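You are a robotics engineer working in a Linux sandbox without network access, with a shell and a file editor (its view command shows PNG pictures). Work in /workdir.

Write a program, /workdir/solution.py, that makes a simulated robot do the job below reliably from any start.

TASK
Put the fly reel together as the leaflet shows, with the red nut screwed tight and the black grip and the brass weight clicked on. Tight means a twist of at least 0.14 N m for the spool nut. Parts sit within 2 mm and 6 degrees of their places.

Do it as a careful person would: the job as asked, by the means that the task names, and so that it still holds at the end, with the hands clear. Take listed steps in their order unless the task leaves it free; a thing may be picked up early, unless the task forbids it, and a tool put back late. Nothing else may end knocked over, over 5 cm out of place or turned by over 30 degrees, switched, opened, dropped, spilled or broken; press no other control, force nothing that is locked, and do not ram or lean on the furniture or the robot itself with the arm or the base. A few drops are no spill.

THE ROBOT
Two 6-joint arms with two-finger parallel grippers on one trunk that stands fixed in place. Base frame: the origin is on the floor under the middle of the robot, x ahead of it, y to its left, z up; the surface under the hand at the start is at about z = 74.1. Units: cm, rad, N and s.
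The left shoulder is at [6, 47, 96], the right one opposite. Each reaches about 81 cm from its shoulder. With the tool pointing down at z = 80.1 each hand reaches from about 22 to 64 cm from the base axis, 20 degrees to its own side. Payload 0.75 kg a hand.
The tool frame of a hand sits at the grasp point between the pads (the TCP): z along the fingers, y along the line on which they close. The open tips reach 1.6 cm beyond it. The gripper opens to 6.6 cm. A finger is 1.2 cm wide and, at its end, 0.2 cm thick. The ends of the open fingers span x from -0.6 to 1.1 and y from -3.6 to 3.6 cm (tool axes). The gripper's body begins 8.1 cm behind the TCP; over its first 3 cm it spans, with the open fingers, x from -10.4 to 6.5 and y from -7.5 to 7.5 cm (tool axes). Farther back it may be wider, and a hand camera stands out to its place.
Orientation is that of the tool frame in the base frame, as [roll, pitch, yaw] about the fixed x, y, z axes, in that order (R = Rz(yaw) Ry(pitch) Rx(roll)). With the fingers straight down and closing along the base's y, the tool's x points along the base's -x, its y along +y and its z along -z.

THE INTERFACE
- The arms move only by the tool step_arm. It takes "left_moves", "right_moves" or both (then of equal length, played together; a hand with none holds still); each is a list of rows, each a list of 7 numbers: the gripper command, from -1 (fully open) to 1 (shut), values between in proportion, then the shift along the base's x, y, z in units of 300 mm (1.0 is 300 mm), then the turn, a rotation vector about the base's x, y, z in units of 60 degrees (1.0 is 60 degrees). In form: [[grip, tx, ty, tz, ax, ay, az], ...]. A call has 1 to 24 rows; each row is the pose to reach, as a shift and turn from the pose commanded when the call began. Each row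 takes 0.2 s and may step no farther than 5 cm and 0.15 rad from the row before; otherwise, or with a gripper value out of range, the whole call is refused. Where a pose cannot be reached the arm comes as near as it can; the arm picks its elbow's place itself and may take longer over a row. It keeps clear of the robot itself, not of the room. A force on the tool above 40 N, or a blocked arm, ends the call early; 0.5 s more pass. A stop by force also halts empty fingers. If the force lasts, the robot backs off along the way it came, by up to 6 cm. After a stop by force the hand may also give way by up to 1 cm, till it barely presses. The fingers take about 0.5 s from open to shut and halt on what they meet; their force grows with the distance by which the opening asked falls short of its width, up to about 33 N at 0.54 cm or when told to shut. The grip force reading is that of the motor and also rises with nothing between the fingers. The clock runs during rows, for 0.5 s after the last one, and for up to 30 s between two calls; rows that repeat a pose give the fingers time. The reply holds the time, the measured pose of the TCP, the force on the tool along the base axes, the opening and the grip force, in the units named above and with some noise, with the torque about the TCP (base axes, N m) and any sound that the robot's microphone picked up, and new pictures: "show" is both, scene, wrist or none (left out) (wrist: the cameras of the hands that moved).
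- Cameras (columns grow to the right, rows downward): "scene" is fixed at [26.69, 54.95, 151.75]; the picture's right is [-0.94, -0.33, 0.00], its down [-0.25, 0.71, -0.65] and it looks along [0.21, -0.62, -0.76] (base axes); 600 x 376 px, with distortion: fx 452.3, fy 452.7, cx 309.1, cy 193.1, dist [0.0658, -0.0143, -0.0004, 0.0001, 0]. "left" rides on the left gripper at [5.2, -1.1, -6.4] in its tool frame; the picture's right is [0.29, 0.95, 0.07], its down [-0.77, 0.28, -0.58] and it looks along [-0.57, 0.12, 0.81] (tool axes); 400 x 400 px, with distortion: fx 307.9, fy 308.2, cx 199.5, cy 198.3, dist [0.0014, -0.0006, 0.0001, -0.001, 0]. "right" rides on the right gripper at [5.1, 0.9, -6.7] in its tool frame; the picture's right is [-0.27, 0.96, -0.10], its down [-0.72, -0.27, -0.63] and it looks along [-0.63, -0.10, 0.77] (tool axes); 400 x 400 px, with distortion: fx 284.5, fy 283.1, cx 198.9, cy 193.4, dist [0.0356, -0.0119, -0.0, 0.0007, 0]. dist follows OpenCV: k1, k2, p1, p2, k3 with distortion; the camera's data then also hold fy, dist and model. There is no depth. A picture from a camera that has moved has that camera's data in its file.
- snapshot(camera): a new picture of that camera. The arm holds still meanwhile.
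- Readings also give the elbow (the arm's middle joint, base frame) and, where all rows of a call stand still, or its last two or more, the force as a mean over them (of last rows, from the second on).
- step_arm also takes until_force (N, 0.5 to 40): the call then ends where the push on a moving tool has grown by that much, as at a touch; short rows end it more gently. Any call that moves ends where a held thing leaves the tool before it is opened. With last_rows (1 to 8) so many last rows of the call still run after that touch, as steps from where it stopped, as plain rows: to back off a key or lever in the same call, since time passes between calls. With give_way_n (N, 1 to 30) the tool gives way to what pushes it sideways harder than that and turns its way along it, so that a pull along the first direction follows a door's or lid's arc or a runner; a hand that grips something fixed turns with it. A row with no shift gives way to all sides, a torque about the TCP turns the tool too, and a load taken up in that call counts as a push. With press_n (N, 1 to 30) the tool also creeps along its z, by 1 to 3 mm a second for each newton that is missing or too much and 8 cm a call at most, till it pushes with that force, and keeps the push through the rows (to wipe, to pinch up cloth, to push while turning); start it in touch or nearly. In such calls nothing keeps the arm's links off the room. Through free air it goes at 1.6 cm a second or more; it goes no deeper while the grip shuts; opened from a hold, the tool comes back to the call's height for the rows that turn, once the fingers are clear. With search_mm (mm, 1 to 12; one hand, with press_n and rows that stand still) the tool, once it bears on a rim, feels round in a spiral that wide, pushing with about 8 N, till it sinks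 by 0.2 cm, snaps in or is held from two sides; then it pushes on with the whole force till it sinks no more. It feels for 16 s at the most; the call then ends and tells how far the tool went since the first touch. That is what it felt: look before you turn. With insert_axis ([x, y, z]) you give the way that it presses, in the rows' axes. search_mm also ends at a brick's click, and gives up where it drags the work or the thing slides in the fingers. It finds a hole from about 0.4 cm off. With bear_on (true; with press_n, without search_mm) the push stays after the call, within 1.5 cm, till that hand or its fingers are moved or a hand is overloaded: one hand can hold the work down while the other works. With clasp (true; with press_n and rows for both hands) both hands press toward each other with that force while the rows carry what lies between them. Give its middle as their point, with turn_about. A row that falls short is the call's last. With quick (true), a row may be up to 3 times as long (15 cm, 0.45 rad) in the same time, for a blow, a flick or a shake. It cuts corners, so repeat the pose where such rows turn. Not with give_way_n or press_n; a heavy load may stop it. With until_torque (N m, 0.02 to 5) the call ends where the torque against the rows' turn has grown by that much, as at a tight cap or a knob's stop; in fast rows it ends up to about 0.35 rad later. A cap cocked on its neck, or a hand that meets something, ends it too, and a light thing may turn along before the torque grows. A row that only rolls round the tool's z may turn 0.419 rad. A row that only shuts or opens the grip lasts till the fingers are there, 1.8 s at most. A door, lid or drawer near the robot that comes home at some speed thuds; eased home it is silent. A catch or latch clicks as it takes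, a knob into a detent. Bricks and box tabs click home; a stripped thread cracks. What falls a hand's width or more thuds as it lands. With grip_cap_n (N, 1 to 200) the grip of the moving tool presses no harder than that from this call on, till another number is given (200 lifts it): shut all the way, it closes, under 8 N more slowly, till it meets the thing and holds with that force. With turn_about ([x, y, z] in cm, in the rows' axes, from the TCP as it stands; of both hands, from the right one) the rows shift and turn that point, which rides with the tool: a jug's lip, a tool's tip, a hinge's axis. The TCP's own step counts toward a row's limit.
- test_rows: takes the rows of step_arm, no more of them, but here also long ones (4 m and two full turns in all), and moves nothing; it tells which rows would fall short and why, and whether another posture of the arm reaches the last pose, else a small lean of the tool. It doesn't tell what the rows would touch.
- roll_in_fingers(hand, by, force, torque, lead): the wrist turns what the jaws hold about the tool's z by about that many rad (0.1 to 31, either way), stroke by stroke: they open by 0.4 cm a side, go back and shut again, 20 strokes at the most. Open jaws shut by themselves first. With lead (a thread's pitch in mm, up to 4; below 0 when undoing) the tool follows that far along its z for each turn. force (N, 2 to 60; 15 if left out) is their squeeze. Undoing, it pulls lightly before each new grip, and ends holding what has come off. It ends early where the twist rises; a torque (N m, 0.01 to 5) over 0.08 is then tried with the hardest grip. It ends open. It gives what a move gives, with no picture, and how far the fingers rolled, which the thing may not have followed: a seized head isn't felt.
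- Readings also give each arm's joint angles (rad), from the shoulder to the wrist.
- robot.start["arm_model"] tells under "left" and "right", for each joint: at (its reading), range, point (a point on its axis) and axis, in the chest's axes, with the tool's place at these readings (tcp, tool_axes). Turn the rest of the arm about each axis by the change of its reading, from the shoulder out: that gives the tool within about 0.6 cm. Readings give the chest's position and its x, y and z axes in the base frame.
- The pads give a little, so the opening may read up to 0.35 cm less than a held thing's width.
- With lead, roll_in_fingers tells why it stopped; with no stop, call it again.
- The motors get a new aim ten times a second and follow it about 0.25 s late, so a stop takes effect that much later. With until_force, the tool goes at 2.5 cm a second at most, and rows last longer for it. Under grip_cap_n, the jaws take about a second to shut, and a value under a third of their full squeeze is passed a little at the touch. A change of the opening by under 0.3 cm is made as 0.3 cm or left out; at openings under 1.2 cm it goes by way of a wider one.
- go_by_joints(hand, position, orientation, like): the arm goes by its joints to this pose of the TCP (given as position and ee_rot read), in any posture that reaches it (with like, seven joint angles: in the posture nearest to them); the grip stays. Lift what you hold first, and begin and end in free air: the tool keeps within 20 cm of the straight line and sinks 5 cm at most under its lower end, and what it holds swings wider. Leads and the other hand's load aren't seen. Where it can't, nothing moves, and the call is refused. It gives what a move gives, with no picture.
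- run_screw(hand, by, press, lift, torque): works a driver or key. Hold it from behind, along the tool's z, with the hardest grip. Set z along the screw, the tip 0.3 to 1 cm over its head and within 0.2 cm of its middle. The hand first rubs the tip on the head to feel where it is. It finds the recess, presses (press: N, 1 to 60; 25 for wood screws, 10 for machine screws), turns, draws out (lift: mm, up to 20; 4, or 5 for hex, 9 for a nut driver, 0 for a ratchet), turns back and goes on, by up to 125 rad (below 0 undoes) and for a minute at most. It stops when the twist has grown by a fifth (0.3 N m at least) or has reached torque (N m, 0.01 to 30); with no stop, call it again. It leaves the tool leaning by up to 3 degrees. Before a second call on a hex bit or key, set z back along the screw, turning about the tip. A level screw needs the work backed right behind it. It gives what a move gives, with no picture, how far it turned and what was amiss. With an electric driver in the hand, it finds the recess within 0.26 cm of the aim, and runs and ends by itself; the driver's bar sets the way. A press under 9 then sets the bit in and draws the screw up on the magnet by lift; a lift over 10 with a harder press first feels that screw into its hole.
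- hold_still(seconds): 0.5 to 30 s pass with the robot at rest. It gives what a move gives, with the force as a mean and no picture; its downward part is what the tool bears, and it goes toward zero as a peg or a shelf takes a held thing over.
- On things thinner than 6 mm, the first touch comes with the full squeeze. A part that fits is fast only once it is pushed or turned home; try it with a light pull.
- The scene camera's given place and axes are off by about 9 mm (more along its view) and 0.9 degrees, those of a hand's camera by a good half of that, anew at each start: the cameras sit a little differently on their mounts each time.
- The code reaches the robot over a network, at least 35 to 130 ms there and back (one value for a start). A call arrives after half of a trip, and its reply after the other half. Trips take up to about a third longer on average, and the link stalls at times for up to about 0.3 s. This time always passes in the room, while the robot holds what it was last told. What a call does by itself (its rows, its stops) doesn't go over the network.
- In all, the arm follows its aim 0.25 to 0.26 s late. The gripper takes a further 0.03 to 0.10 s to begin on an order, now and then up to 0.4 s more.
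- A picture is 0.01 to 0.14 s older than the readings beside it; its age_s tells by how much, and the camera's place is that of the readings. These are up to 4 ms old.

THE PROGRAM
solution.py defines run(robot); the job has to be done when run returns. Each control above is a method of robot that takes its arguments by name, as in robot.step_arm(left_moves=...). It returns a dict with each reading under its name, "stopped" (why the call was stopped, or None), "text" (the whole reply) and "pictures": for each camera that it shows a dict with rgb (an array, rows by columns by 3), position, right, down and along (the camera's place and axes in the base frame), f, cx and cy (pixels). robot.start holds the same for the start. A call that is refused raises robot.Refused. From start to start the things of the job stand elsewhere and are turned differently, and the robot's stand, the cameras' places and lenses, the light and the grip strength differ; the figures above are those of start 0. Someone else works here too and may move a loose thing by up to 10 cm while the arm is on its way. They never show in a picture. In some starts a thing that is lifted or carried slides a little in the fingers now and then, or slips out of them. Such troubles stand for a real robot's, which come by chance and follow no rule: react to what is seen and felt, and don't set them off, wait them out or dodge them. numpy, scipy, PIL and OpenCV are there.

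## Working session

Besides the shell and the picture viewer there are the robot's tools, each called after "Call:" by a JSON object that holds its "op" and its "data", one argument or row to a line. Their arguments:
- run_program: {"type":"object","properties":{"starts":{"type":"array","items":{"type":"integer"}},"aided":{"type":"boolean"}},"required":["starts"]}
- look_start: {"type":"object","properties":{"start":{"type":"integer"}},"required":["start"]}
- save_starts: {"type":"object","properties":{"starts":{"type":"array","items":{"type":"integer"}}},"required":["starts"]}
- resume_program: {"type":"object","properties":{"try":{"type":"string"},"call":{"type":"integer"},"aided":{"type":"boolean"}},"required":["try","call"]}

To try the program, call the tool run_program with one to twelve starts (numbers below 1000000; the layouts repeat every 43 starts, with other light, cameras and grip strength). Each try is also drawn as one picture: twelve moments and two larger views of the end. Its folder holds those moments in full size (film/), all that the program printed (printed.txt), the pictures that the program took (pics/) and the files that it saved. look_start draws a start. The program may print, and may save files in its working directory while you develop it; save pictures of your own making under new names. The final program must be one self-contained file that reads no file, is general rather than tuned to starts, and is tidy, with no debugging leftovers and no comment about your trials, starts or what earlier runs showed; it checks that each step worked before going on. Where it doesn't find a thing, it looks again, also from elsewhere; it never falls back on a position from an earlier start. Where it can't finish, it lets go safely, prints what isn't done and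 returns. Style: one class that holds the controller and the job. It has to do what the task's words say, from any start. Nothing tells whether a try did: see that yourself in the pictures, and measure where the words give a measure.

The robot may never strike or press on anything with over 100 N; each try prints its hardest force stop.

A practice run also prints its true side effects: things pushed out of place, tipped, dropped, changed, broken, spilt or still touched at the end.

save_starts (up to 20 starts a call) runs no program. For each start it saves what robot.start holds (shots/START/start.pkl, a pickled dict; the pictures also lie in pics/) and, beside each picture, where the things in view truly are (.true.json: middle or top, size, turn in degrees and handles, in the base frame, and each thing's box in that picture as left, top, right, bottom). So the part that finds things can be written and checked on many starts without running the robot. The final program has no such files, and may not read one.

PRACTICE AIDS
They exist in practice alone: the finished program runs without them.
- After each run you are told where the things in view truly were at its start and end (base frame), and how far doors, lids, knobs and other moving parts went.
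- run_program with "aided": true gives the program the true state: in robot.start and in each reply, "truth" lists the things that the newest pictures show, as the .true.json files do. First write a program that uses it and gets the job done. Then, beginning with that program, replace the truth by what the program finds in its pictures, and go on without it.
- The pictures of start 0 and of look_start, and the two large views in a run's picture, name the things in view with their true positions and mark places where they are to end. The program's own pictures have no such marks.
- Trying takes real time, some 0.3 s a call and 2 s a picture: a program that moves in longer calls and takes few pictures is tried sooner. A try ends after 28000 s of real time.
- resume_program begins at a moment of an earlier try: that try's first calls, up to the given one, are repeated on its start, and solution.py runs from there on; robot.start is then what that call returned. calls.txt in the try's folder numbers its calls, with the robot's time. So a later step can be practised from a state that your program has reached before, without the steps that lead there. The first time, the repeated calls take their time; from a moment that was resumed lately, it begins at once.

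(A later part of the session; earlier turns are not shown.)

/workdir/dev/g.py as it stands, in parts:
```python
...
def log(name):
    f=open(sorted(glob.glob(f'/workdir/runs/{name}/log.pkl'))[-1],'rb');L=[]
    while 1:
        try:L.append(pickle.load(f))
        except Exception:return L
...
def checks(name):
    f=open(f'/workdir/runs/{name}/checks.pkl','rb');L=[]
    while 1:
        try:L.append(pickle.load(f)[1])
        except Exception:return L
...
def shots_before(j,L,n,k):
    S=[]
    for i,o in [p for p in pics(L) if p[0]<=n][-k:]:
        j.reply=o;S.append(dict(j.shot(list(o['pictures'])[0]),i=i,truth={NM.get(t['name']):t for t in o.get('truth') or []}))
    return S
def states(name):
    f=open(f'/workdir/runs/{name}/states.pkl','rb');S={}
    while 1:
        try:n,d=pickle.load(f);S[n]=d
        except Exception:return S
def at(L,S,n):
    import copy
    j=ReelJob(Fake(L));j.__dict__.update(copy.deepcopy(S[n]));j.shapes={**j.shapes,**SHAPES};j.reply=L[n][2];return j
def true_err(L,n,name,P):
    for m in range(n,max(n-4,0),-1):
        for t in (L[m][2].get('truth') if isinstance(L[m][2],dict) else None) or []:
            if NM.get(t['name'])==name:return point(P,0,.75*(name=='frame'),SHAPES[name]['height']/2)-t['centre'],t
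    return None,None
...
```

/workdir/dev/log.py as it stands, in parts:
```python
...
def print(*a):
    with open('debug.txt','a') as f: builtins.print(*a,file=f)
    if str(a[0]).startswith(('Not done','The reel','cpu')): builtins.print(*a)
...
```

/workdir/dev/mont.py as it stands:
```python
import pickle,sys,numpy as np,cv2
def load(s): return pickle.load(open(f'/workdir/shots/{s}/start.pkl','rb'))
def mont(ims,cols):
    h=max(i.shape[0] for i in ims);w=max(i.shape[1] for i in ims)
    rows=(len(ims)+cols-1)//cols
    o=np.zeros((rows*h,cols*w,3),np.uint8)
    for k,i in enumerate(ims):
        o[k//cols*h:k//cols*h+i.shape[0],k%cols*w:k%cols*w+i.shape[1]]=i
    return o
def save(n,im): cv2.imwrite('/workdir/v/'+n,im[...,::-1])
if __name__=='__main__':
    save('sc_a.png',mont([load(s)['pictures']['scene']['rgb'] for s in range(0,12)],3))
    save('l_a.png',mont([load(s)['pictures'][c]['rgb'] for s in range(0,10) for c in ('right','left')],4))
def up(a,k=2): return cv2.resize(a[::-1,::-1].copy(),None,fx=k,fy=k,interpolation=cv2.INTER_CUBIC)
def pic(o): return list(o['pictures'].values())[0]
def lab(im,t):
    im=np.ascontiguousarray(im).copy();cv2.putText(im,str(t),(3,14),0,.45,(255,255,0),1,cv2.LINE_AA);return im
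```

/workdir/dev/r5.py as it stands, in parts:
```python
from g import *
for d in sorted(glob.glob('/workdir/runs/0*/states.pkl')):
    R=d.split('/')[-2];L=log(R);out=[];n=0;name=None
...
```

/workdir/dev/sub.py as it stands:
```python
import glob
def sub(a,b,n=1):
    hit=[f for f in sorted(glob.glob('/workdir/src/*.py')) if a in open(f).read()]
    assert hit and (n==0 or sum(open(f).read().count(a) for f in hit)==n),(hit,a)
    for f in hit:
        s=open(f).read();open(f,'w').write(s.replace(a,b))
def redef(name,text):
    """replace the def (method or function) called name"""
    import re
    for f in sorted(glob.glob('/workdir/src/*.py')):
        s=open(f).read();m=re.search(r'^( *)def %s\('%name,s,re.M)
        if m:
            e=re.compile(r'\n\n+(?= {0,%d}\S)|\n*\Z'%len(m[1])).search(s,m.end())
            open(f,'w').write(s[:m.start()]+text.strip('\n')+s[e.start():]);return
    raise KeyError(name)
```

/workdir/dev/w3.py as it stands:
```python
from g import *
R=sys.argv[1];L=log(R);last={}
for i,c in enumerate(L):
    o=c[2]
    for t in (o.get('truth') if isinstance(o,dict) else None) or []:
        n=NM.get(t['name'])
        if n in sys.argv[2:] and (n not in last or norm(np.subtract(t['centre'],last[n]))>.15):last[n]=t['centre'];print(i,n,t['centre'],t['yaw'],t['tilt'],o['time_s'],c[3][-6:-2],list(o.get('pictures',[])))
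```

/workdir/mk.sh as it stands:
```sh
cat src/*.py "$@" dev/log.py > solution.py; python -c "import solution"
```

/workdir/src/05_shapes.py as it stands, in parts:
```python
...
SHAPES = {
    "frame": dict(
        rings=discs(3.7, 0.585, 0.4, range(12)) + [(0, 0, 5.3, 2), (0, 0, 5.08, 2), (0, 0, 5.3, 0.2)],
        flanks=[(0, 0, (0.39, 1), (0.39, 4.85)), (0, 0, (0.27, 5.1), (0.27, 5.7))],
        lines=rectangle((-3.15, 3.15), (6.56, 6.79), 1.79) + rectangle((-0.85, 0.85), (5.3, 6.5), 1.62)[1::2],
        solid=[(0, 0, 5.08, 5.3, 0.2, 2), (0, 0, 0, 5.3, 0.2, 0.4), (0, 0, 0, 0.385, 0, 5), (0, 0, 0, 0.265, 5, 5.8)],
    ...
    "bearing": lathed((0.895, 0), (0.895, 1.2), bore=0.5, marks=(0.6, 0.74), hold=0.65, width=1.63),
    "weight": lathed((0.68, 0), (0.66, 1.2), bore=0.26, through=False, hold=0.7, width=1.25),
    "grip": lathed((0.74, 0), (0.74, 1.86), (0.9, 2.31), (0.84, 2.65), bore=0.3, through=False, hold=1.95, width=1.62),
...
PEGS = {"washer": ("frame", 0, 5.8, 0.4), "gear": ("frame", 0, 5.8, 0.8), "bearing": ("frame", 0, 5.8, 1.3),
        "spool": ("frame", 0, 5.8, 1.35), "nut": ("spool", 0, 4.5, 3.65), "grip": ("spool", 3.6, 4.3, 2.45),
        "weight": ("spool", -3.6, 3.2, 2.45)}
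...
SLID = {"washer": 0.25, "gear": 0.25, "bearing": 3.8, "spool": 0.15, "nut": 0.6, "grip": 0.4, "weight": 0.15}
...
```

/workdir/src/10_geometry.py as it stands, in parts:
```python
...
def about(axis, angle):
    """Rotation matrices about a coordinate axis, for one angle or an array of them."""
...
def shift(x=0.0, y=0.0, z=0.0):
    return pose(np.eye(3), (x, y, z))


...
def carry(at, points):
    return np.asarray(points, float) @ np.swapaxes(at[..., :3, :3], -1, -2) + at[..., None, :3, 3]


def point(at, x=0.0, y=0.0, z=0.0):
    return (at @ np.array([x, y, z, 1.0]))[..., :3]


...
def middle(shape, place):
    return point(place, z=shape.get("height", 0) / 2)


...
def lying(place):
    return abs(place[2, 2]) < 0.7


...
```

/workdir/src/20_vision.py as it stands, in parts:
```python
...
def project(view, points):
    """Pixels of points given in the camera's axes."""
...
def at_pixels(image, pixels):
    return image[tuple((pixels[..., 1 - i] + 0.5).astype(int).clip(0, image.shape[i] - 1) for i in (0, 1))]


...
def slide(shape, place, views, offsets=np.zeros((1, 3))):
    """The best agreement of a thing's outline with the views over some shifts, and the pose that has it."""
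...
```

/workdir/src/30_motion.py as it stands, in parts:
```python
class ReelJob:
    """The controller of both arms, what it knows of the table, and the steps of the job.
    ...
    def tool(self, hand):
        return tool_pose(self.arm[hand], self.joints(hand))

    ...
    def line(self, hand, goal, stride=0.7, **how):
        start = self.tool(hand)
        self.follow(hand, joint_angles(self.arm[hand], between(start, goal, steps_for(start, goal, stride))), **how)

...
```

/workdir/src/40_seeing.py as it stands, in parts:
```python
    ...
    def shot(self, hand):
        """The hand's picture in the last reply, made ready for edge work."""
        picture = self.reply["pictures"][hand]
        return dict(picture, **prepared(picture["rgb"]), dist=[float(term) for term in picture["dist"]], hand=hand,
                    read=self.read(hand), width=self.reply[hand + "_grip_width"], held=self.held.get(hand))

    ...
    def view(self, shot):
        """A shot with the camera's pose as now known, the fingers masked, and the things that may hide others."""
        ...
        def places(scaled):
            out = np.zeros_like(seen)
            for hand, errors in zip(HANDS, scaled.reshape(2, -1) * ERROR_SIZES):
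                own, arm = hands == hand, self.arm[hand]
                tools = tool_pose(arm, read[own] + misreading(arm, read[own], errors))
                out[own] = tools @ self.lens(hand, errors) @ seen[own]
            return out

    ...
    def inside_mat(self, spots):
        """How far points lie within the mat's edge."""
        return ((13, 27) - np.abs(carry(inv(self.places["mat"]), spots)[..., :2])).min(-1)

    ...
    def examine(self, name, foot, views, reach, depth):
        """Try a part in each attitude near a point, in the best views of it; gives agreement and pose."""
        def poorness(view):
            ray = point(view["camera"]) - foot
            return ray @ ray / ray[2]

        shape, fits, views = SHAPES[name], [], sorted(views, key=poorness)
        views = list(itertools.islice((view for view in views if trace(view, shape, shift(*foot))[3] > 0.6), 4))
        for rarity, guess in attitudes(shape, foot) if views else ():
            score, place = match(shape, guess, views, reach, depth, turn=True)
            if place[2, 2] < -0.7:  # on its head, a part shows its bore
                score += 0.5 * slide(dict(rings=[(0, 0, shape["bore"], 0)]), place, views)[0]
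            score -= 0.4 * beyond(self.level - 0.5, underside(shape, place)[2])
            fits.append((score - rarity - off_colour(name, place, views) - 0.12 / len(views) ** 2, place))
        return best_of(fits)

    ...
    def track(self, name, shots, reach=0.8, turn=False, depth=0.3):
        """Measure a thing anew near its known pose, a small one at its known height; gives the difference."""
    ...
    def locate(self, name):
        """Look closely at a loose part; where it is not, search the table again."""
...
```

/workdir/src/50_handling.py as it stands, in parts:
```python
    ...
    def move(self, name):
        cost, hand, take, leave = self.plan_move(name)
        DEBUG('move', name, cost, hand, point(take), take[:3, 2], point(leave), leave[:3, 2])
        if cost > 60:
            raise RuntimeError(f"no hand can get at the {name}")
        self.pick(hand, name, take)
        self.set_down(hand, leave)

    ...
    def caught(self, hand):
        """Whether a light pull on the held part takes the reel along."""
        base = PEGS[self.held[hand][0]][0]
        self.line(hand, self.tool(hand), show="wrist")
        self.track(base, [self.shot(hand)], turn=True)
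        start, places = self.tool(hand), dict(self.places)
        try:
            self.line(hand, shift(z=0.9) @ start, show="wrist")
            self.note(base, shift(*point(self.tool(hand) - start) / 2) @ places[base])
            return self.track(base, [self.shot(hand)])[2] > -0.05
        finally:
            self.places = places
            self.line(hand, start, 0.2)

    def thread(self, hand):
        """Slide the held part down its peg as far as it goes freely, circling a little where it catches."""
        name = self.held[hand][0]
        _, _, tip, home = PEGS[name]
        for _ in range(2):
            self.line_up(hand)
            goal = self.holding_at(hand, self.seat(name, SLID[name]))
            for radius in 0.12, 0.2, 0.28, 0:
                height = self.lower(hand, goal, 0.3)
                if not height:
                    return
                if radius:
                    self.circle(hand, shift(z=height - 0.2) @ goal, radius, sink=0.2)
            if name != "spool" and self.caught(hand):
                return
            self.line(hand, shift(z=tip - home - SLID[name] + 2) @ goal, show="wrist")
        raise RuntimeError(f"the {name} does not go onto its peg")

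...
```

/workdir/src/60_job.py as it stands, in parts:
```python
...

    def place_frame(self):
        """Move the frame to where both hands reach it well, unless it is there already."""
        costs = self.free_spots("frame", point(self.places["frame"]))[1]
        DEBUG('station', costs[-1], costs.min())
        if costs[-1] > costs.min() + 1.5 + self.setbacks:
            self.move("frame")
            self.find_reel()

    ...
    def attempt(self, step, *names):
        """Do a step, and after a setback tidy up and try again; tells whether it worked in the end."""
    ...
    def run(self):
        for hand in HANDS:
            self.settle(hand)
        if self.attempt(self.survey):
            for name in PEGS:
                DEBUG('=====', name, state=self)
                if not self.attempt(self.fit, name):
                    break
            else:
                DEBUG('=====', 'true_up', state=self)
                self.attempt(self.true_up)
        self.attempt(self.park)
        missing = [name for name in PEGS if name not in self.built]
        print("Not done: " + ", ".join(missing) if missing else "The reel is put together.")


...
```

```bash
cd /workdir
awk '/survey/,/Setback/' runs/030_start33/debug.txt | cut -c1-150 | head -60; cd dev;  python w3.py 030_start33 frame | cut -c1-130 | head -12
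```

```text
50 survey 27.56 16 | TRUE frame [ 0.02 -0.34 -0.19] tilt 0/0 dyaw -0
50 ===== washer t 147.20 cpu 38.59
50 station 3.00 2.06
52 locate washer 0.87 | TRUE washer [ 0.04 -0.25 -0.25] tilt 1/0
52 plan washer 4.84 right [31.17  2.95 78.  ] [-0.01 -0.   -1.  ] [ 40.01 -14.87  77.45] [-0. -0. -1.]
55 track washer 0.70 [1.] [0.1  0.15 0.  ] | TRUE washer [ 0.14 -0.1  -0.25] tilt 1/0
56 track washer 0.63 [1. 1.] [ 0.   -0.02  0.  ] | TRUE washer [ 0.14 -0.12 -0.25] tilt 0/0
57 track washer 0.50 [1. 1.] [-0.01 -0.03  0.  ] | TRUE washer [ 0.13 -0.15 -0.25] tilt 0/0
59 pick [-0.04 -0.08 -0.14]
60 grasp washer 4.43 33.00
62 inspect washer [0.22 0.37 0.19 0.64] [ 0.51 -0.01 -0.53] [-0.4   0.05  0.  ] | TRUE washer [ 0.07 -0.3  -0.11] tilt 1/1
62 track frame 0.72 [0.38] [ 0.    0.   -0.01] | TRUE frame [ 0.03 -0.34 -0.2 ] tilt 0/0 dyaw -0
63 inspect washer [0.77 0.67 0.44 0.64] [ 0.    0.   -0.02] [-0.12  0.07  0.  ] | TRUE washer [ 0.02 -0.28 -0.09] tilt 0/0
63 track frame 0.74 [0.35] [ 0.   -0.    0.05] | TRUE frame [ 0.03 -0.34 -0.16] tilt 0/0 dyaw -0
65 lower 5.16 [ 0.02  0.06 -0.03] [-0.8 -0.9  3.6]
66 lower 4.87 [-0.02  0.02  0.03] [2.3 3.  4. ]
67 lower 4.59 [-0.1  -0.06 -0.13] [-9.8 -9.6  0.6]
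68 lower 4.30 [-0.08 -0.06  0.07] [-6.4 -6.6  4. ]
69 lower 4.01 [-0.03 -0.    0.05] [-2.4 -1.7  3.2]
70 lower 3.73 [ 0.03 -0.    0.07] [-0.1 -0.4  3.5]
71 lower 3.44 [-0.   -0.02 -0.01] [2.9 2.7 3.8]
72 lower 3.15 [-0.03 -0.05  0.01] [-10.2  -9.8   1.7]
73 lower 2.87 [-0.06 -0.07 -0.08] [-4.7 -5.4  3. ]
74 lower 2.58 [0.06 0.05 0.07] [3.5 2.7 4.1]
75 lower 2.29 [ 0.06  0.05 -0.1 ] [-0.2 -0.4  3.2]
76 lower 2.01 [0.06 0.05 0.18] [4.2 4.3 3.4]
77 lower 1.72 [0.05 0.04 0.  ] [3.6 2.4 3.4]
78 lower 1.43 [0.02 0.01 0.  ] [3.1 3.1 4.7]
79 lower 1.15 [-0.08 -0.03 -0.12] [-4.6 -5.9  4.1]
80 lower 0.86 [-0.04  0.02  0.13] [ 0.2 -0.2  3.1]
81 lower 0.57 [-0.06 -0.03 -0.08] [-1.1 -0.7  3.7]
82 lower 0.29 [0.01 0.03 0.13] [-1.8 -2.5  5.6]
83 lower 0.00 [0.04 0.04 0.41] [-5.5 -5.5 12.2]
85 lower 0.21 [0.08 0.14 0.2 ] [-1.1 -0.3  3.4]
86 lower 0.00 [0.09 0.14 0.4 ] [-2.3 -3.3  9.2]
88 lower 0.20 [0.09 0.12 0.2 ] [-4.9 -4.7  5.5]
89 lower 0.00 [0.09 0.12 0.41] [-9.3 -8.9  8.8]
91 lower 0.21 [0.06 0.11 0.21] [-10.4  -9.9   5.4]
92 lower 0.00 [0.12 0.15 0.39] [ 4.4  5.3 15.2]
93 track frame 0.75 [0.38] [0.1  0.14 0.05] | TRUE frame [-0.22 -1.   -0.11] tilt 0/0 dyaw -60
94 track frame 0.55 [0.42] [ 0.03 -0.08 -0.33] | TRUE frame [-0.18 -1.08  0.05] tilt 0/0 dyaw -59
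96 inspect washer [0.77 0.67 0.45 0.64] [-0.    0.    0.01] [-0.19  0.04  0.  ] | TRUE washer [ 0.01 -0.36 -0.02] tilt 1/0
96 track frame 0.73 [0.37] [ 0.04 -0.04 -0.04] | TRUE frame [-0.28 -1.04 -0.15] tilt 0/0 dyaw -60
97 inspect washer [0.78 0.68 0.45 0.65] [ 0.    0.   -0.01] [-0.03  0.03  0.  ] | TRUE washer [ 0.03 -0.31 -0.03] tilt 0/1
97 track frame 0.75 [0.35] [ 0.01 -0.01 -0.02] | TRUE frame [-0.26 -1.05 -0.17] tilt 0/0 dyaw -60
99 lower 5.42 [-0.   -0.05 -0.04] [-4.  -4.   1.7]
100 lower 5.14 [-0.09  0.04 -0.06] [-0.9 -0.7  3.6]
101 lower 4.85 [-0.05  0.04  0.06] [3.8 4.1 3.4]
102 lower 4.56 [ 0.01  0.07 -0.01] [-4.4 -4.   2.9]
103 lower 4.28 [ 0.05  0.03 -0.09] [-0.2  0.6  4.4]
104 lower 3.99 [0.09 0.05 0.07] [1.3 2.5 4.2]
105 lower 3.71 [ 0.02  0.02 -0.03] [2.2 3.1 4.1]
106 lower 3.42 [-0.03 -0.05  0.01] [-8.1 -8.6  2.1]
107 lower 3.14 [-0.06 -0.08 -0.12] [-8.1 -8.7  3.4]
108 lower 2.85 [ 0.05  0.05 -0.  ] [-1.6 -1.   5. ]
109 lower 2.57 [0.05 0.06 0.  ] [2.6 2.4 4.2]
110 lower 2.28 [0.04 0.01 0.02] [0.6 1.4 4.4]
111 lower 2.00 [-0.05 -0.06 -0.06] [-4.5 -4.8  3.3]
112 lower 1.71 [ 0.03  0.04 -0.02] [ 0.  -0.5  3.1]
113 lower 1.43 [ 0.06  0.07 -0.02] [ 0.  -0.7  5.5]
0 frame [41.0, -14.4, 78.2] -80.0 0 0.0 [] ['scene', 'right', 'left']
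95 frame [41.2, -14.3, 78.2] -79.0 0 245.2 ['put_on', 'thread', 'caught', 'line'] []
129 frame [41.3, -14.1, 78.2] -78.0 0 294.0 ['put_on', 'thread', 'caught', 'line'] ['right']
139 frame [41.2, -14.3, 78.2] -78.0 0 308.8 ['put_aside', 'set_down', 'lower', 'line'] []
199 frame [41.3, -14.1, 78.2] -78.0 0 410.9 ['put_on', 'thread', 'lower', 'line'] []
232 frame [41.1, -14.3, 78.2] -78.0 0 466.3 ['fit', 'put_on', 'press', 'circle'] []
331 frame [40.8, -14.4, 78.8] -78.0 1 653.8 ['put_on', 'start_nut', 'caught', 'line'] ['right']
332 frame [41.0, -14.3, 78.2] -78.0 0 655.4 ['put_on', 'start_nut', 'caught', 'line'] []
400 frame [40.9, -14.5, 78.2] -81.0 0 783.3 ['fit', 'tighten', 'stroke', 'twist'] []
470 frame [40.7, -14.8, 78.2] -94.0 0 904.9 ['fit', 'tighten', 'stroke', 'twist'] []
```

```bash
cd /workdir/dev && cat > c1.py <<'EOF'
from g import *
for d in sorted(glob.glob('/workdir/runs/0*/states.pkl')):
    R=d.split('/')[-2];L=log(R);D=[l.split() for l in open(d.replace('states.pkl','debug.txt')) if '=====' in l];out={}
    for i,c in enumerate(L):
        if 'thread' in c[3]:
            name=[x[2] for x in D if int(x[0])<i][-1]
            for k in 'circle','caught','line_up':
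                if k in c[3] and k not in L[i-1][3]:out[name]=out.get(name,'')+dict(circle='o',caught='C',line_up='L')[k]
    o={k:v for k,v in out.items() if 'C' in v or v.count('L')>1 or 'oo' in v}
    if o:print(R[:3],R[9:],o)
EOF
python c1.py
```

```text
025 17 {'grip': 'LLL'}
027 1 {'grip': 'Loo'}
028 4 {'washer': 'LoooCLoooCL', 'gear': 'Loo', 'spool': 'Loo'}
028 8 {'bearing': 'LoooC'}
029 18 {'gear': 'Loo', 'bearing': 'LoooC'}
029 21 {'washer': 'Loo', 'gear': 'Loo'}
030 25 {'washer': 'Loo'}
030 33 {'washer': 'LoooCLoooCL'}
030 34 {'weight': 'LoooCL'}
030 35 {'bearing': 'LoooC'}
030 38 {'grip': 'Loo'}
```

```bash
cd /workdir/dev && cat > e.py <<'EOF'
from sub import *
sub('''            if name != "spool" and self.caught(hand):
                return
            self.line(hand, shift(z=tip - home - SLID[name] + 2) @ goal, show="wrist")
''','''            if height < length / 5 or self.snapped or name == "bearing" and self.caught(hand):
                return
            self.line(hand, shift(z=length + 2) @ goal, show="wrist")
''')
sub('''        _, _, tip, home = PEGS[name]
        for _ in range(2):
''','''        length = PEGS[name][2] - PEGS[name][3] - SLID[name]
        for _ in range(2):
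''')
sub('''        self.track(base, [self.shot(hand)], turn=True)
        start, places''','''        self.track(base, [self.shot(hand)], turn=base == "spool")
        start, places''')
redef('tint','''
def colours_round(place, radius, views):
    """The logarithms of the colours that the views show along a circle."""
    circle = carry(place, about(2, np.arange(12) * np.pi / 6) @ (radius, 0, 0))
    pixels = [at_pixels(view["image"], project(view, carry(inv(view["camera"]), circle))) for view in views]
    return np.log(np.vstack(pixels) + 8)


def tint(place, radius, views):
    """The colour along a circle, as log(red / green) and log(green / blue)."""
    return np.median(-np.diff(colours_round(place, radius, views), axis=1), axis=0)


def hollowness(shape, place, views):
    """How much darker the middle of a standing part's upper end is than the rest of it."""
    end = place @ shift(z=shape["height"] * (place[2, 2] > 0))
    rim, centre = (np.median(colours_round(end, radius, views)[:, 0]) for radius in (0.78 * shape["radius"], 0.12))
    return rim - centre
''')
EOF
python e.py; cat > h1.py <<'EOF'
from g import *
H={}
for d in sorted(glob.glob('/workdir/runs/0*/states.pkl')):
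    R=d.split('/')[-2];L=log(R);S=states(R)
    for c in checks(R):
        if c['what']==['locate'] and c['name'] in('weight','nut','grip') and not lying(c['place']):
            n=c['n'];e,t=true_err(L,n,c['name'],c['place'])
            if e is None or norm(e)>2 or n not in S:continue
            j=at(L,S,n);V=[j.view(s) for s in shots_before(j,L,n,2)]
            H.setdefault((c['name'],t['tilt']>90),[]).append(hollowness(SHAPES[c['name']],c['place'],V))
for k,v in H.items():v=np.sort(v);print(k,len(v),v[:3],np.median(v),v[-6:])
EOF
python h1.py
```

```text
('nut', False) 101 [-0.26 -0.26 -0.25] -0.04996395 [0.1  0.11 0.11 0.13 0.15 0.2 ]
('grip', False) 45 [-0.23 -0.19 -0.19] -0.07287121 [-0.    0.01  0.02  0.02  0.02  0.04]
('weight', False) 72 [-0.13 -0.13 -0.13] 0.007622242 [0.11 0.12 0.14 0.15 0.16 0.18]
('weight', True) 2 [0.79 1.03] 0.9080348 [0.79 1.03]
```

```bash
cd /workdir/dev && cat > e.py <<'EOF'
from sub import *
sub('''            if place[2, 2] < -0.7:  # on its head, a part shows its bore
                score += 0.5 * slide(dict(rings=[(0, 0, shape["bore"], 0)]), place, views)[0]
''','''            if not shape.get("through", True) and not lying(place):  # only on its head does it show its dark bore
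                score -= place[2, 2] * np.clip(hollowness(shape, place, views) - 0.25, 0, 0.3)
''')
sub('bore=0.26,','bore=0.34,')
sub('''    def place_frame(self):
''','''    def secure_grip(self):
        """Take the grip away from the mat's edge, where a jolt could set it rolling off the table."""
        place = self.places.get("grip")
        if place is not None and -0.7 < self.inside_mat(middle(SHAPES["grip"], place))[0] < 1.5:
            self.locate("grip")
            self.move("grip")

    def place_frame(self):
''')
sub('''        if self.attempt(self.survey):
''','''        if self.attempt(self.survey):
            self.attempt(self.secure_grip)
''')
EOF
python e.py; cat > drop.py <<'EOF'


# ---- DEV ONLY: open the jaws on the way, to exercise the recovery code
_send, DROPPED = ReelJob.send, {}
def _dropping(self, hand, aims, show="none"):
    import traceback
    stack = [f.name for f in traceback.extract_stack()]
    if "rng" not in DROPPED:
        DROPPED["rng"] = np.random.default_rng(int(1000 * abs(self.robot.start["left_position"][0])) + SEED)
    if hand in self.held and "travel" in stack and "let_go" not in stack:
        name, rng = self.held[hand][0], DROPPED["rng"]
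        if name not in DROPPED and rng.random() < CHANCE.get(name, 0):
            DROPPED[name] = True
            _send(self, hand, aims[:1 + int(rng.uniform(*WHERE) * len(aims))])
            self.jaws[hand] = self.reply[hand + "_grip_width"] + 0.7
            _send(self, hand, [self.aim[hand]] * 2)
            self.jaws[hand] = 0
            _send(self, hand, [self.aim[hand]] * 2)
            print("TESTDROP", name, point(self.tool(hand)))
            raise RuntimeError("test drop")
    _send(self, hand, aims, show)
ReelJob.send = _dropping
SEED, WHERE = 0, (0, 0.55)
CHANCE = dict(frame=0.2, washer=0.3, gear=0.3, bearing=0.5, spool=0.15, nut=0.6, grip=0.3, weight=0.6)
EOF
cd ..; sh mk.sh dev/drop.py
```

```text
(no output)
```

Call:
{"op": "run_program", "data": {
  "starts": [25,34,39,37,3,36,9,19,24,33],
  "aided": true
}}

```text
start 25: the program ran to its end; ended at 2835 s after 1158 calls; force stops 0; side effects: reel knob on the floor; picture: runs/031_start25/film.png
truly, at the start (base frame, cm): reel frame middle [46.1, 4.9, 77.0], turned -89.0 degrees; cork washer middle [49.9, 23.1, 75.8], turned 81.0 degrees; click gear middle [43.7, 23.3, 75.8], turned -108.0 degrees; ball bearing middle [57.5, 3.4, 74.7], turned -173.0 degrees; line spool middle [38.8, -20.7, 76.2], turned 24.0 degrees; spool nut middle [56.9, -18.2, 74.8], turned 53.0 degrees; crank grip middle [32.5, 1.8, 74.9], turned -85.0 degrees; counterweight middle [32.3, 7.8, 74.7], turned 51.0 degrees; washer rest middle [43.8, 22.8, 74.8], turned -87.0 degrees; rubber work mat middle [44.8, 4.9, 73.9], turned -89.0 degrees
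truly, at the end (base frame, cm): reel frame middle [38.3, -7.3, 77.0], turned -108.0 degrees; line spool middle [37.6, -7.0, 77.5], turned -107.0 degrees; spool nut middle [37.6, -7.1, 79.8], turned 160.0 degrees; counterweight middle [32.3, 7.8, 74.7], turned 51.0 degrees; washer rest middle [43.8, 22.8, 74.8], turned -87.0 degrees
Not done: grip, weight
cpu 553 calls 1158

start 34: the program ran to its end; ended at 1373 s after 669 calls; force stops 0; side effects: none; picture: runs/031_start34/film.png
truly, at the start (base frame, cm): reel frame middle [44.4, -6.4, 76.5], turned -86.0 degrees; cork washer middle [34.1, 11.9, 75.2], turned -98.0 degrees; click gear middle [40.6, 11.6, 75.3], turned -87.0 degrees; ball bearing middle [45.6, 17.9, 74.1], turned -46.0 degrees; line spool middle [39.6, -31.1, 75.6], turned 39.0 degrees; spool nut middle [48.7, -31.3, 74.2], turned 162.0 degrees; crank grip middle [54.6, 1.3, 74.4], turned 63.0 degrees; counterweight middle [54.4, -5.9, 74.1], turned 26.0 degrees; washer rest middle [40.1, 11.7, 74.3], turned 88.0 degrees; rubber work mat middle [43.2, -6.5, 73.4], turned -86.0 degrees; fly reel leaflet middle [71.4, -2.4, 86.5], turned -82.0 degrees
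truly, at the end (base frame, cm): reel frame middle [37.0, -6.7, 76.5], turned -134.0 degrees; line spool middle [36.5, -6.2, 77.0], turned -134.0 degrees; spool nut middle [36.5, -6.2, 79.3], turned 31.0 degrees; crank grip middle [34.0, -8.8, 78.7], turned -149.0 degrees; counterweight middle [39.0, -3.6, 77.9], turned 136.0 degrees; washer rest middle [40.1, 11.7, 74.3], turned 88.0 degrees; rubber work mat middle [43.2, -6.5, 73.4], turned -87.0 degrees
The reel is put together.
cpu 168 calls 669

start 39: the program ran to its end; ended at 1604 s after 736 calls; force stops 0; side effects: none; picture: runs/031_start39/film.png
truly, at the start (base frame, cm): reel frame middle [39.0, 0.0, 77.6], turned -90.0 degrees; cork washer middle [31.4, 19.1, 76.4], turned 85.0 degrees; click gear middle [37.9, 19.0, 76.4], turned -79.0 degrees; ball bearing middle [39.1, 14.9, 75.3], turned 176.0 degrees; line spool middle [44.0, -22.0, 76.8], turned 173.0 degrees; spool nut middle [27.9, -0.6, 75.4], turned -152.0 degrees; crank grip middle [49.5, 5.9, 75.5], turned -128.0 degrees; counterweight middle [56.6, -9.7, 75.0], turned 16.0 degrees; washer rest middle [37.9, 19.0, 75.4], turned 90.0 degrees; rubber work mat middle [37.8, 0.0, 74.5], turned -90.0 degrees; fly reel leaflet middle [70.9, -1.2, 87.6], turned -101.0 degrees
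truly, at the end (base frame, cm): reel frame middle [37.9, -6.0, 77.6], turned -92.0 degrees; line spool middle [37.2, -5.9, 78.1], turned -92.0 degrees; spool nut middle [37.2, -6.0, 80.4], turned 64.0 degrees; crank grip middle [37.1, -9.5, 79.9], turned -164.0 degrees; counterweight middle [37.4, -2.3, 79.0], turned -3.0 degrees; washer rest middle [37.9, 19.0, 75.4], turned 90.0 degrees
The reel is put together.
cpu 242 calls 736

start 37: the program crashed; ended at 242 s after 82 calls; force stops 0; side effects: none; picture: runs/031_start37/film.png
truly, at the start (base frame, cm): reel frame middle [47.6, 1.9, 76.8], turned -87.0 degrees; cork washer middle [51.4, 22.9, 75.6], turned -70.0 degrees; click gear middle [45.5, 19.9, 75.7], turned -49.0 degrees; ball bearing middle [33.9, 22.9, 74.5], turned 51.0 degrees; line spool middle [57.0, -20.4, 76.0], turned -172.0 degrees; spool nut middle [59.9, -8.4, 74.6], turned 57.0 degrees; crank grip middle [34.0, -2.7, 74.8], turned -57.0 degrees; counterweight middle [57.1, 9.8, 74.5], turned 115.0 degrees; washer rest middle [45.2, 20.1, 74.7], turned -70.0 degrees; rubber work mat middle [46.3, 1.9, 73.8], turned -87.0 degrees
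truly, at the end (base frame, cm): reel frame middle [45.7, -0.7, 76.8], turned -87.0 degrees; cork washer middle [51.4, 22.9, 75.6], turned -70.0 degrees; click gear middle [45.5, 19.9, 75.7], turned -49.0 degrees; ball bearing middle [33.9, 22.9, 74.5], turned 51.0 degrees; line spool middle [57.0, -20.4, 76.0], turned -172.0 degrees; spool nut middle [59.9, -8.4, 74.6], turned 57.0 degrees; crank grip middle [39.0, 9.4, 74.7], turned -154.0 degrees; rubber work mat middle [46.3, 1.9, 73.8], turned -87.0 degrees; washer rest middle [45.2, 20.1, 74.7], turned -70.0 degrees; fly reel leaflet middle [76.2, 8.3, 86.9], turned -93.0 degrees
Traceback (most recent call last):
  File "solution.py", line 1736, in run
    t = time.process_time(); tap = TAP[0] = Tap(robot); tap.job = ReelJob(tap); GO[0](tap.job); print('cpu %.0f calls %d' % (time.process_time() - t, tap.n))
                                                                                ~~~~~^^^^^^^^^
  File "solution.py", line 1652, in run
    if not self.attempt(self.fit, name):
           ~~~~~~~~~~~~^^^^^^^^^^^^^^^^
  File "solution.py", line 1638, in attempt
    self.find_reel()
    ~~~~~~~~~~~~~~^^
  File "solution.py", line 1115, in find_reel
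    self.track(name, self.look_at(point(self.places[name]), 2, 22), 2.5, turn=True)
                                        ~~~~~~~~~~~^^^^^^
KeyError: 'frame'

start 3: the program ran to its end; ended at 1484 s after 696 calls; force stops 0; side effects: none; picture: runs/031_start3/film.png
truly, at the start (base frame, cm): reel frame middle [48.2, 3.2, 76.8], turned -93.0 degrees; cork washer middle [43.0, 24.2, 75.6], turned 72.0 degrees; click gear middle [49.1, 22.8, 75.7], turned 83.0 degrees; ball bearing middle [35.5, 25.6, 74.5], turned 116.0 degrees; line spool middle [38.5, -31.1, 75.7], turned 112.0 degrees; spool nut middle [57.5, 5.4, 74.6], turned 3.0 degrees; crank grip middle [33.8, -17.6, 74.7], turned -118.0 degrees; counterweight middle [45.4, -13.7, 74.5], turned 117.0 degrees; rubber work mat middle [47.0, 3.3, 73.8], turned -93.0 degrees; washer rest middle [48.8, 22.9, 74.7], turned 79.0 degrees
truly, at the end (base frame, cm): reel frame middle [40.8, 7.2, 76.8], turned -104.0 degrees; line spool middle [40.1, 7.4, 77.4], turned -104.0 degrees; spool nut middle [40.1, 7.3, 79.7], turned -67.0 degrees; crank grip middle [39.2, 3.9, 79.1], turned -67.0 degrees; counterweight middle [41.0, 10.9, 78.3], turned 133.0 degrees; washer rest middle [48.8, 22.8, 74.7], turned 79.0 degrees
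The reel is put together.
cpu 194 calls 696

start 36: the program ran to its end; ended at 721 s after 324 calls; force stops 0; side effects: none; picture: runs/031_start36/film.png
truly, at the start (base frame, cm): reel frame middle [32.9, -3.4, 76.3], turned -93.0 degrees; cork washer middle [27.1, 18.8, 75.1], turned -115.0 degrees; click gear middle [33.3, 16.7, 75.1], turned 75.0 degrees; ball bearing middle [36.7, 21.9, 74.0], turned 8.0 degrees; line spool middle [31.0, -19.9, 75.5], turned -161.0 degrees; spool nut middle [19.6, -11.4, 74.1], turned 151.0 degrees; crank grip middle [43.0, -19.0, 74.2], turned 63.0 degrees; washer rest middle [33.1, 16.9, 74.1], turned 76.0 degrees; rubber work mat middle [31.7, -3.3, 73.2], turned -93.0 degrees; fly reel leaflet middle [62.4, -18.9, 86.3], turned -83.0 degrees
truly, at the end (base frame, cm): reel frame middle [32.4, -3.0, 76.3], turned -99.0 degrees; cork washer middle [31.7, -2.9, 74.0], turned -97.0 degrees; click gear middle [31.7, -2.9, 74.4], turned 68.0 degrees; ball bearing middle [38.1, 12.6, 74.6], turned 8.0 degrees; line spool middle [31.0, -19.9, 75.5], turned -161.0 degrees; spool nut middle [19.6, -11.4, 74.1], turned 151.0 degrees; crank grip middle [36.7, -12.0, 74.7], turned 142.0 degrees; washer rest middle [33.1, 16.9, 74.1], turned 76.0 degrees; fly reel leaflet middle [62.4, -18.9, 86.3], turned -83.0 degrees
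Not done: bearing, spool, nut, grip, weight
cpu 113 calls 324

start 9: the program ran to its end; ended at 1318 s after 491 calls; force stops 0; side effects: none; picture: runs/031_start9/film.png
truly, at the start (base frame, cm): reel frame middle [41.6, 4.0, 77.4], turned -87.0 degrees; cork washer middle [34.7, 22.7, 76.2], turned -84.0 degrees; click gear middle [41.6, 21.6, 76.3], turned -113.0 degrees; ball bearing middle [28.8, 19.8, 75.1], turned 178.0 degrees; line spool middle [46.3, -14.0, 76.6], turned -112.0 degrees; spool nut middle [27.0, 14.4, 75.2], turned -131.0 degrees; crank grip middle [29.3, -19.1, 75.4], turned 43.0 degrees; counterweight middle [57.4, -2.9, 74.8], turned -4.0 degrees; rubber work mat middle [40.3, 3.9, 74.4], turned -87.0 degrees; washer rest middle [41.4, 21.2, 75.3], turned 77.0 degrees
truly, at the end (base frame, cm): reel frame middle [40.1, 9.3, 77.4], turned -72.0 degrees; cork washer middle [38.2, 14.5, 76.4], turned -87.0 degrees; click gear middle [41.6, 21.6, 76.3], turned -113.0 degrees; ball bearing middle [28.8, 19.8, 75.1], turned 178.0 degrees; line spool middle [46.3, -14.0, 76.6], turned -112.0 degrees; spool nut middle [27.0, 14.4, 75.2], turned -131.0 degrees; crank grip middle [31.8, 1.9, 75.3], turned 44.0 degrees; counterweight middle [57.4, -2.9, 74.8], turned -4.0 degrees; washer rest middle [41.4, 21.2, 75.3], turned 77.0 degrees
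Not done: washer, gear, bearing, spool, nut, grip, weight
cpu 327 calls 491

start 19: the program ran to its end; ended at 1364 s after 510 calls; force stops 0; side effects: none; picture: runs/031_start19/film.png
truly, at the start (base frame, cm): reel frame middle [43.0, 3.6, 77.3], turned -82.0 degrees; cork washer middle [45.9, 23.5, 76.1], turned 86.0 degrees; click gear middle [39.4, 24.1, 76.1], turned -100.0 degrees; ball bearing middle [41.2, 18.0, 75.0], turned -6.0 degrees; line spool middle [37.1, -25.1, 76.4], turned -100.0 degrees; spool nut middle [52.8, 5.3, 75.1], turned -126.0 degrees; crank grip middle [31.4, -8.9, 75.2], turned -140.0 degrees; counterweight middle [41.8, -11.4, 75.0], turned -95.0 degrees; rubber work mat middle [41.7, 3.4, 74.2], turned -82.0 degrees; washer rest middle [39.4, 24.1, 75.1], turned -95.0 degrees
truly, at the end (base frame, cm): reel frame middle [41.0, 8.2, 77.3], turned -81.0 degrees; ball bearing middle [41.2, 18.0, 75.0], turned -6.0 degrees; line spool middle [37.1, -25.1, 76.4], turned -100.0 degrees; crank grip middle [32.3, 1.0, 75.2], turned 34.0 degrees; washer rest middle [39.4, 24.1, 75.1], turned -95.0 degrees
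Not done: gear, bearing, spool, nut, grip, weight
cpu 341 calls 510

start 24: the program ran to its end; ended at 1179 s after 562 calls; force stops 0; side effects: none; picture: runs/031_start24/film.png
truly, at the start (base frame, cm): reel frame middle [41.8, 11.3, 78.0], turned -103.0 degrees; cork washer middle [39.8, 29.6, 76.8], turned -95.0 degrees; click gear middle [46.7, 28.6, 76.8], turned 82.0 degrees; ball bearing middle [38.9, 38.9, 75.7], turned -116.0 degrees; line spool middle [40.8, -6.7, 77.2], turned -85.0 degrees; spool nut middle [26.2, -3.9, 75.8], turned 114.0 degrees; crank grip middle [48.7, -6.2, 75.9], turned 154.0 degrees; counterweight middle [29.5, 7.5, 75.7], turned -81.0 degrees; washer rest middle [46.2, 28.6, 75.8], turned 85.0 degrees; rubber work mat middle [40.5, 11.6, 74.9], turned -103.0 degrees; fly reel leaflet middle [71.5, -2.9, 88.0], turned -103.0 degrees
truly, at the end (base frame, cm): reel frame middle [41.2, 11.5, 78.0], turned -110.0 degrees; line spool middle [40.5, 11.8, 78.5], turned -108.0 degrees; spool nut middle [40.5, 11.8, 80.8], turned 157.0 degrees; crank grip middle [39.4, 8.4, 80.3], turned 92.0 degrees; counterweight middle [41.7, 15.2, 79.4], turned -34.0 degrees; washer rest middle [46.2, 28.6, 75.8], turned 85.0 degrees; camp lantern middle [44.1, -74.3, 98.2], turned -107.0 degrees; rubber work mat middle [40.5, 11.6, 74.9], turned -103.0 degrees
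The reel is put together.
cpu 165 calls 562

start 33: the program ran to its end; ended at 1487 s after 680 calls; force stops 0; side effects: none; picture: runs/031_start33/film.png
truly, at the start (base frame, cm): reel frame middle [41.0, -14.4, 78.2], turned -80.0 degrees; cork washer middle [31.4, 3.2, 77.0], turned -80.0 degrees; click gear middle [37.7, 5.7, 77.0], turned 87.0 degrees; ball bearing middle [28.9, -1.4, 75.9], turned -14.0 degrees; line spool middle [52.5, -33.7, 77.4], turned 109.0 degrees; spool nut middle [51.9, -15.5, 76.0], turned -106.0 degrees; crank grip middle [31.9, -28.3, 76.1], turned -149.0 degrees; counterweight middle [28.2, -16.2, 75.9], turned 81.0 degrees; washer rest middle [37.6, 5.2, 76.0], turned 106.0 degrees; rubber work mat middle [39.8, -14.7, 75.1], turned -80.0 degrees
truly, at the end (base frame, cm): reel frame middle [40.7, -14.8, 78.2], turned -98.0 degrees; line spool middle [40.0, -14.7, 78.7], turned -99.0 degrees; spool nut middle [40.0, -14.7, 81.0], turned 67.0 degrees; crank grip middle [39.4, -18.2, 80.4], turned -146.0 degrees; counterweight middle [40.6, -11.1, 79.6], turned 94.0 degrees; rubber work mat middle [39.8, -14.7, 75.1], turned -80.0 degrees; washer rest middle [37.6, 5.2, 76.0], turned 106.0 degrees
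The reel is put together.
cpu 237 calls 680
```

```bash
cd /workdir && ls && wc -l src/* && cat mk.sh mkfinal.sh && cat src/60_job*
```

```text
dev
mk.sh
mkfinal.sh
mkres.sh
old
pics
runs
shots
solution.py
src
start0
v
   25 src/00_head.py
   83 src/05_shapes.py
  209 src/10_geometry.py
  325 src/20_vision.py
  180 src/30_motion.py
  337 src/40_seeing.py
  352 src/50_handling.py
  152 src/60_job.py
 1663 total
cat src/*.py "$@" dev/log.py > solution.py; python -c "import solution"
cat src/*.py | grep -v '^ *DEBUG(' > solution.py; python -c "import solution"; awk 'length>120{print FILENAME": "FNR": "length}' solution.py; grep -n DEBUG solution.py
    # ------------------------------------------------------------ the job

    def survey(self):
        """Calibrate cameras and arms, and find everything on the table."""
        shots = self.scan()
        for hand in HANDS:
            self.fit_mount(hand, [shot for shot in shots if shot["hand"] == hand])
        guess = self.places["frame"] = greenest([self.view(shot) for shot in shots], self.level)
        self.sightings, self.misfit = [], 0.0
        for shot in shots:
            if trace(self.view(shot), SHAPES["frame"], guess)[3] > 0.6:
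                self.sight(shot)
        for hand in HANDS[::-1]:
            visited = []
            for _ in range(8):
                vantages = self.vantages(hand, point(self.places["frame"]), 22)
                apart = [norm((vantages["q"] - q) * (1, 1, 0.7, 1, 1, 0.4), axis=1)
                         for q in [self.joints(hand), *visited]]
                self.sight(self.look_from(hand, vantages, 0.25 * apart[0] - np.min(apart, axis=0) * bool(visited)))
                visited.append(self.joints(hand))
        if len(self.sightings) < 8:
            raise RuntimeError("the frame was not seen well enough")
        self.review()
        self.take_stock(self.scan() if self.sightings[-1]["stay"] else shots)
        self.review()
        DEBUG('survey', self.misfit, len(self.sightings), check=("frame", self.places["frame"]))

    def secure_grip(self):
        """Take the grip away from the mat's edge, where a jolt could set it rolling off the table."""
        place = self.places.get("grip")
        if place is not None and -0.7 < self.inside_mat(middle(SHAPES["grip"], place))[0] < 1.5:
            self.locate("grip")
            self.move("grip")

    def place_frame(self):
        """Move the frame to where both hands reach it well, unless it is there already."""
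        costs = self.free_spots("frame", point(self.places["frame"]))[1]
        DEBUG('station', costs[-1], costs.min())
        if costs[-1] > costs.min() + 1.5 + self.setbacks:
            self.move("frame")
            self.find_reel()

    def put_on(self, name):
        """Take a loose part and leave it on its peg."""
        hand, self.snapped = self.fetch(name), False
        if name == "nut":
            self.start_nut(hand)
        else:
            self.thread(hand)
        if name in PUSH_FITS:
            self.press(hand, name, self.holding_at(hand, self.seat(name, beyond(SLID[name], 0.6))), 19)
        self.release(hand)
        self.withdraw(hand)

    def fit(self, name):
        """Bring a part home on its peg, and see that it is."""
        height = self.gauge(name) if self.on_reel(name) or name not in self.places else None
        if height is None:
            if not self.built:
                self.place_frame()
            self.put_on(name)
            height = self.gauge(name)
        if height is None:
            raise RuntimeError(f"the {name} is not on its peg")
        if name == "nut":
            self.tighten(height)
            height = self.gauge(name)
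        elif height > HOME or name in PUSH_FITS and not self.snapped:
            self.push_home(name, height)
            height = self.gauge(name)
        if height is None or height > (0.08 + 0.04 * self.setbacks if name == "nut" else HOME):
            raise RuntimeError(f"the {name} is not home")
        if name in CLICK_ON and not self.snapped and self.setbacks < 2:
            raise RuntimeError(f"the {name} was not heard to click on")
        self.built.append(name)
        self.snapped = False

    def true_up(self):
        """Turn the spool by its hub until grip and weight stand to the frame's foot as the leaflet shows."""
        shape = SHAPES["spool"]
        for _ in range(4):
            self.find_foot()
            spool = self.places["spool"]
            angle = np.clip(wrap(heading(spool[:, 0]) - heading(self.places["frame"][:, 0])), -2, 2)
            DEBUG('true_up', np.degrees(angle))
            if abs(angle) < 0.035 + 0.02 * self.setbacks:
                return
            hand, ahead = self.reel_hand()
            yaw = min(heading(spool[:, 0]) + np.array([0, np.pi]), key=lambda yaw: abs(wrap(yaw - angle / 2 - ahead)))
            tool = pose(hand_turn(yaw, 0), point(spool, z=shape["hold"] + 0.1)) @ inv(PINCH)
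            self.jaws[hand] = shape["width"] + 2
            self.travel(hand, shift(z=6) @ tool)
            self.line(hand, shift(z=2.5) @ tool, show="wrist")
            self.line(hand, shift(*self.track("spool", [self.shot(hand)])) @ tool)
            if abs(self.set_jaws(hand, 0) - shape["width"]) < 0.2:
                self.twist(hand, angle, 3)
            self.set_jaws(hand, shape["width"] + 2)
            self.withdraw(hand)
        raise RuntimeError("the spool does not stay as it is turned")

    def let_go(self):
        """Leave whatever a hand holds on its peg or on the table, and draw the hands back."""
        for hand in HANDS:
            self.settle(hand)
            if not self.holds(hand):
                self.held.pop(hand, None)
            elif self.on_peg(hand):
                self.release(hand)
            else:
                self.put_aside(hand)
            if self.room(hand, self.tool(hand)).min() < 1.5 and self.tool(hand)[2, 3] < self.level + 9:
                self.set_jaws(hand, self.reply[hand + "_grip_width"] + 0.6)
                self.withdraw(hand)

    def park(self):
        self.let_go()
        for hand in HANDS:
            self.travel(hand, PARKED[hand])

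    def attempt(self, step, *names):
        """Do a step, and after a setback tidy up and try again; tells whether it worked in the end."""
        for self.setbacks in range(6):
            try:
                if self.setbacks:
                    self.let_go()
                    if step not in (self.survey, self.park):
                        self.find_reel()
                step(*names)
                return True
            except (RuntimeError, self.robot.Refused) as trouble:
                print(f"Setback: {trouble}.")
        return False

    def run(self):
        for hand in HANDS:
            self.settle(hand)
        if self.attempt(self.survey):
            self.attempt(self.secure_grip)
            for name in PEGS:
                DEBUG('=====', name, state=self)
                if not self.attempt(self.fit, name):
                    break
            else:
                DEBUG('=====', 'true_up', state=self)
                self.attempt(self.true_up)
        self.attempt(self.park)
        missing = [name for name in PEGS if name not in self.built]
        print("Not done: " + ", ".join(missing) if missing else "The reel is put together.")


def run(robot):
    ReelJob(robot).run()
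```

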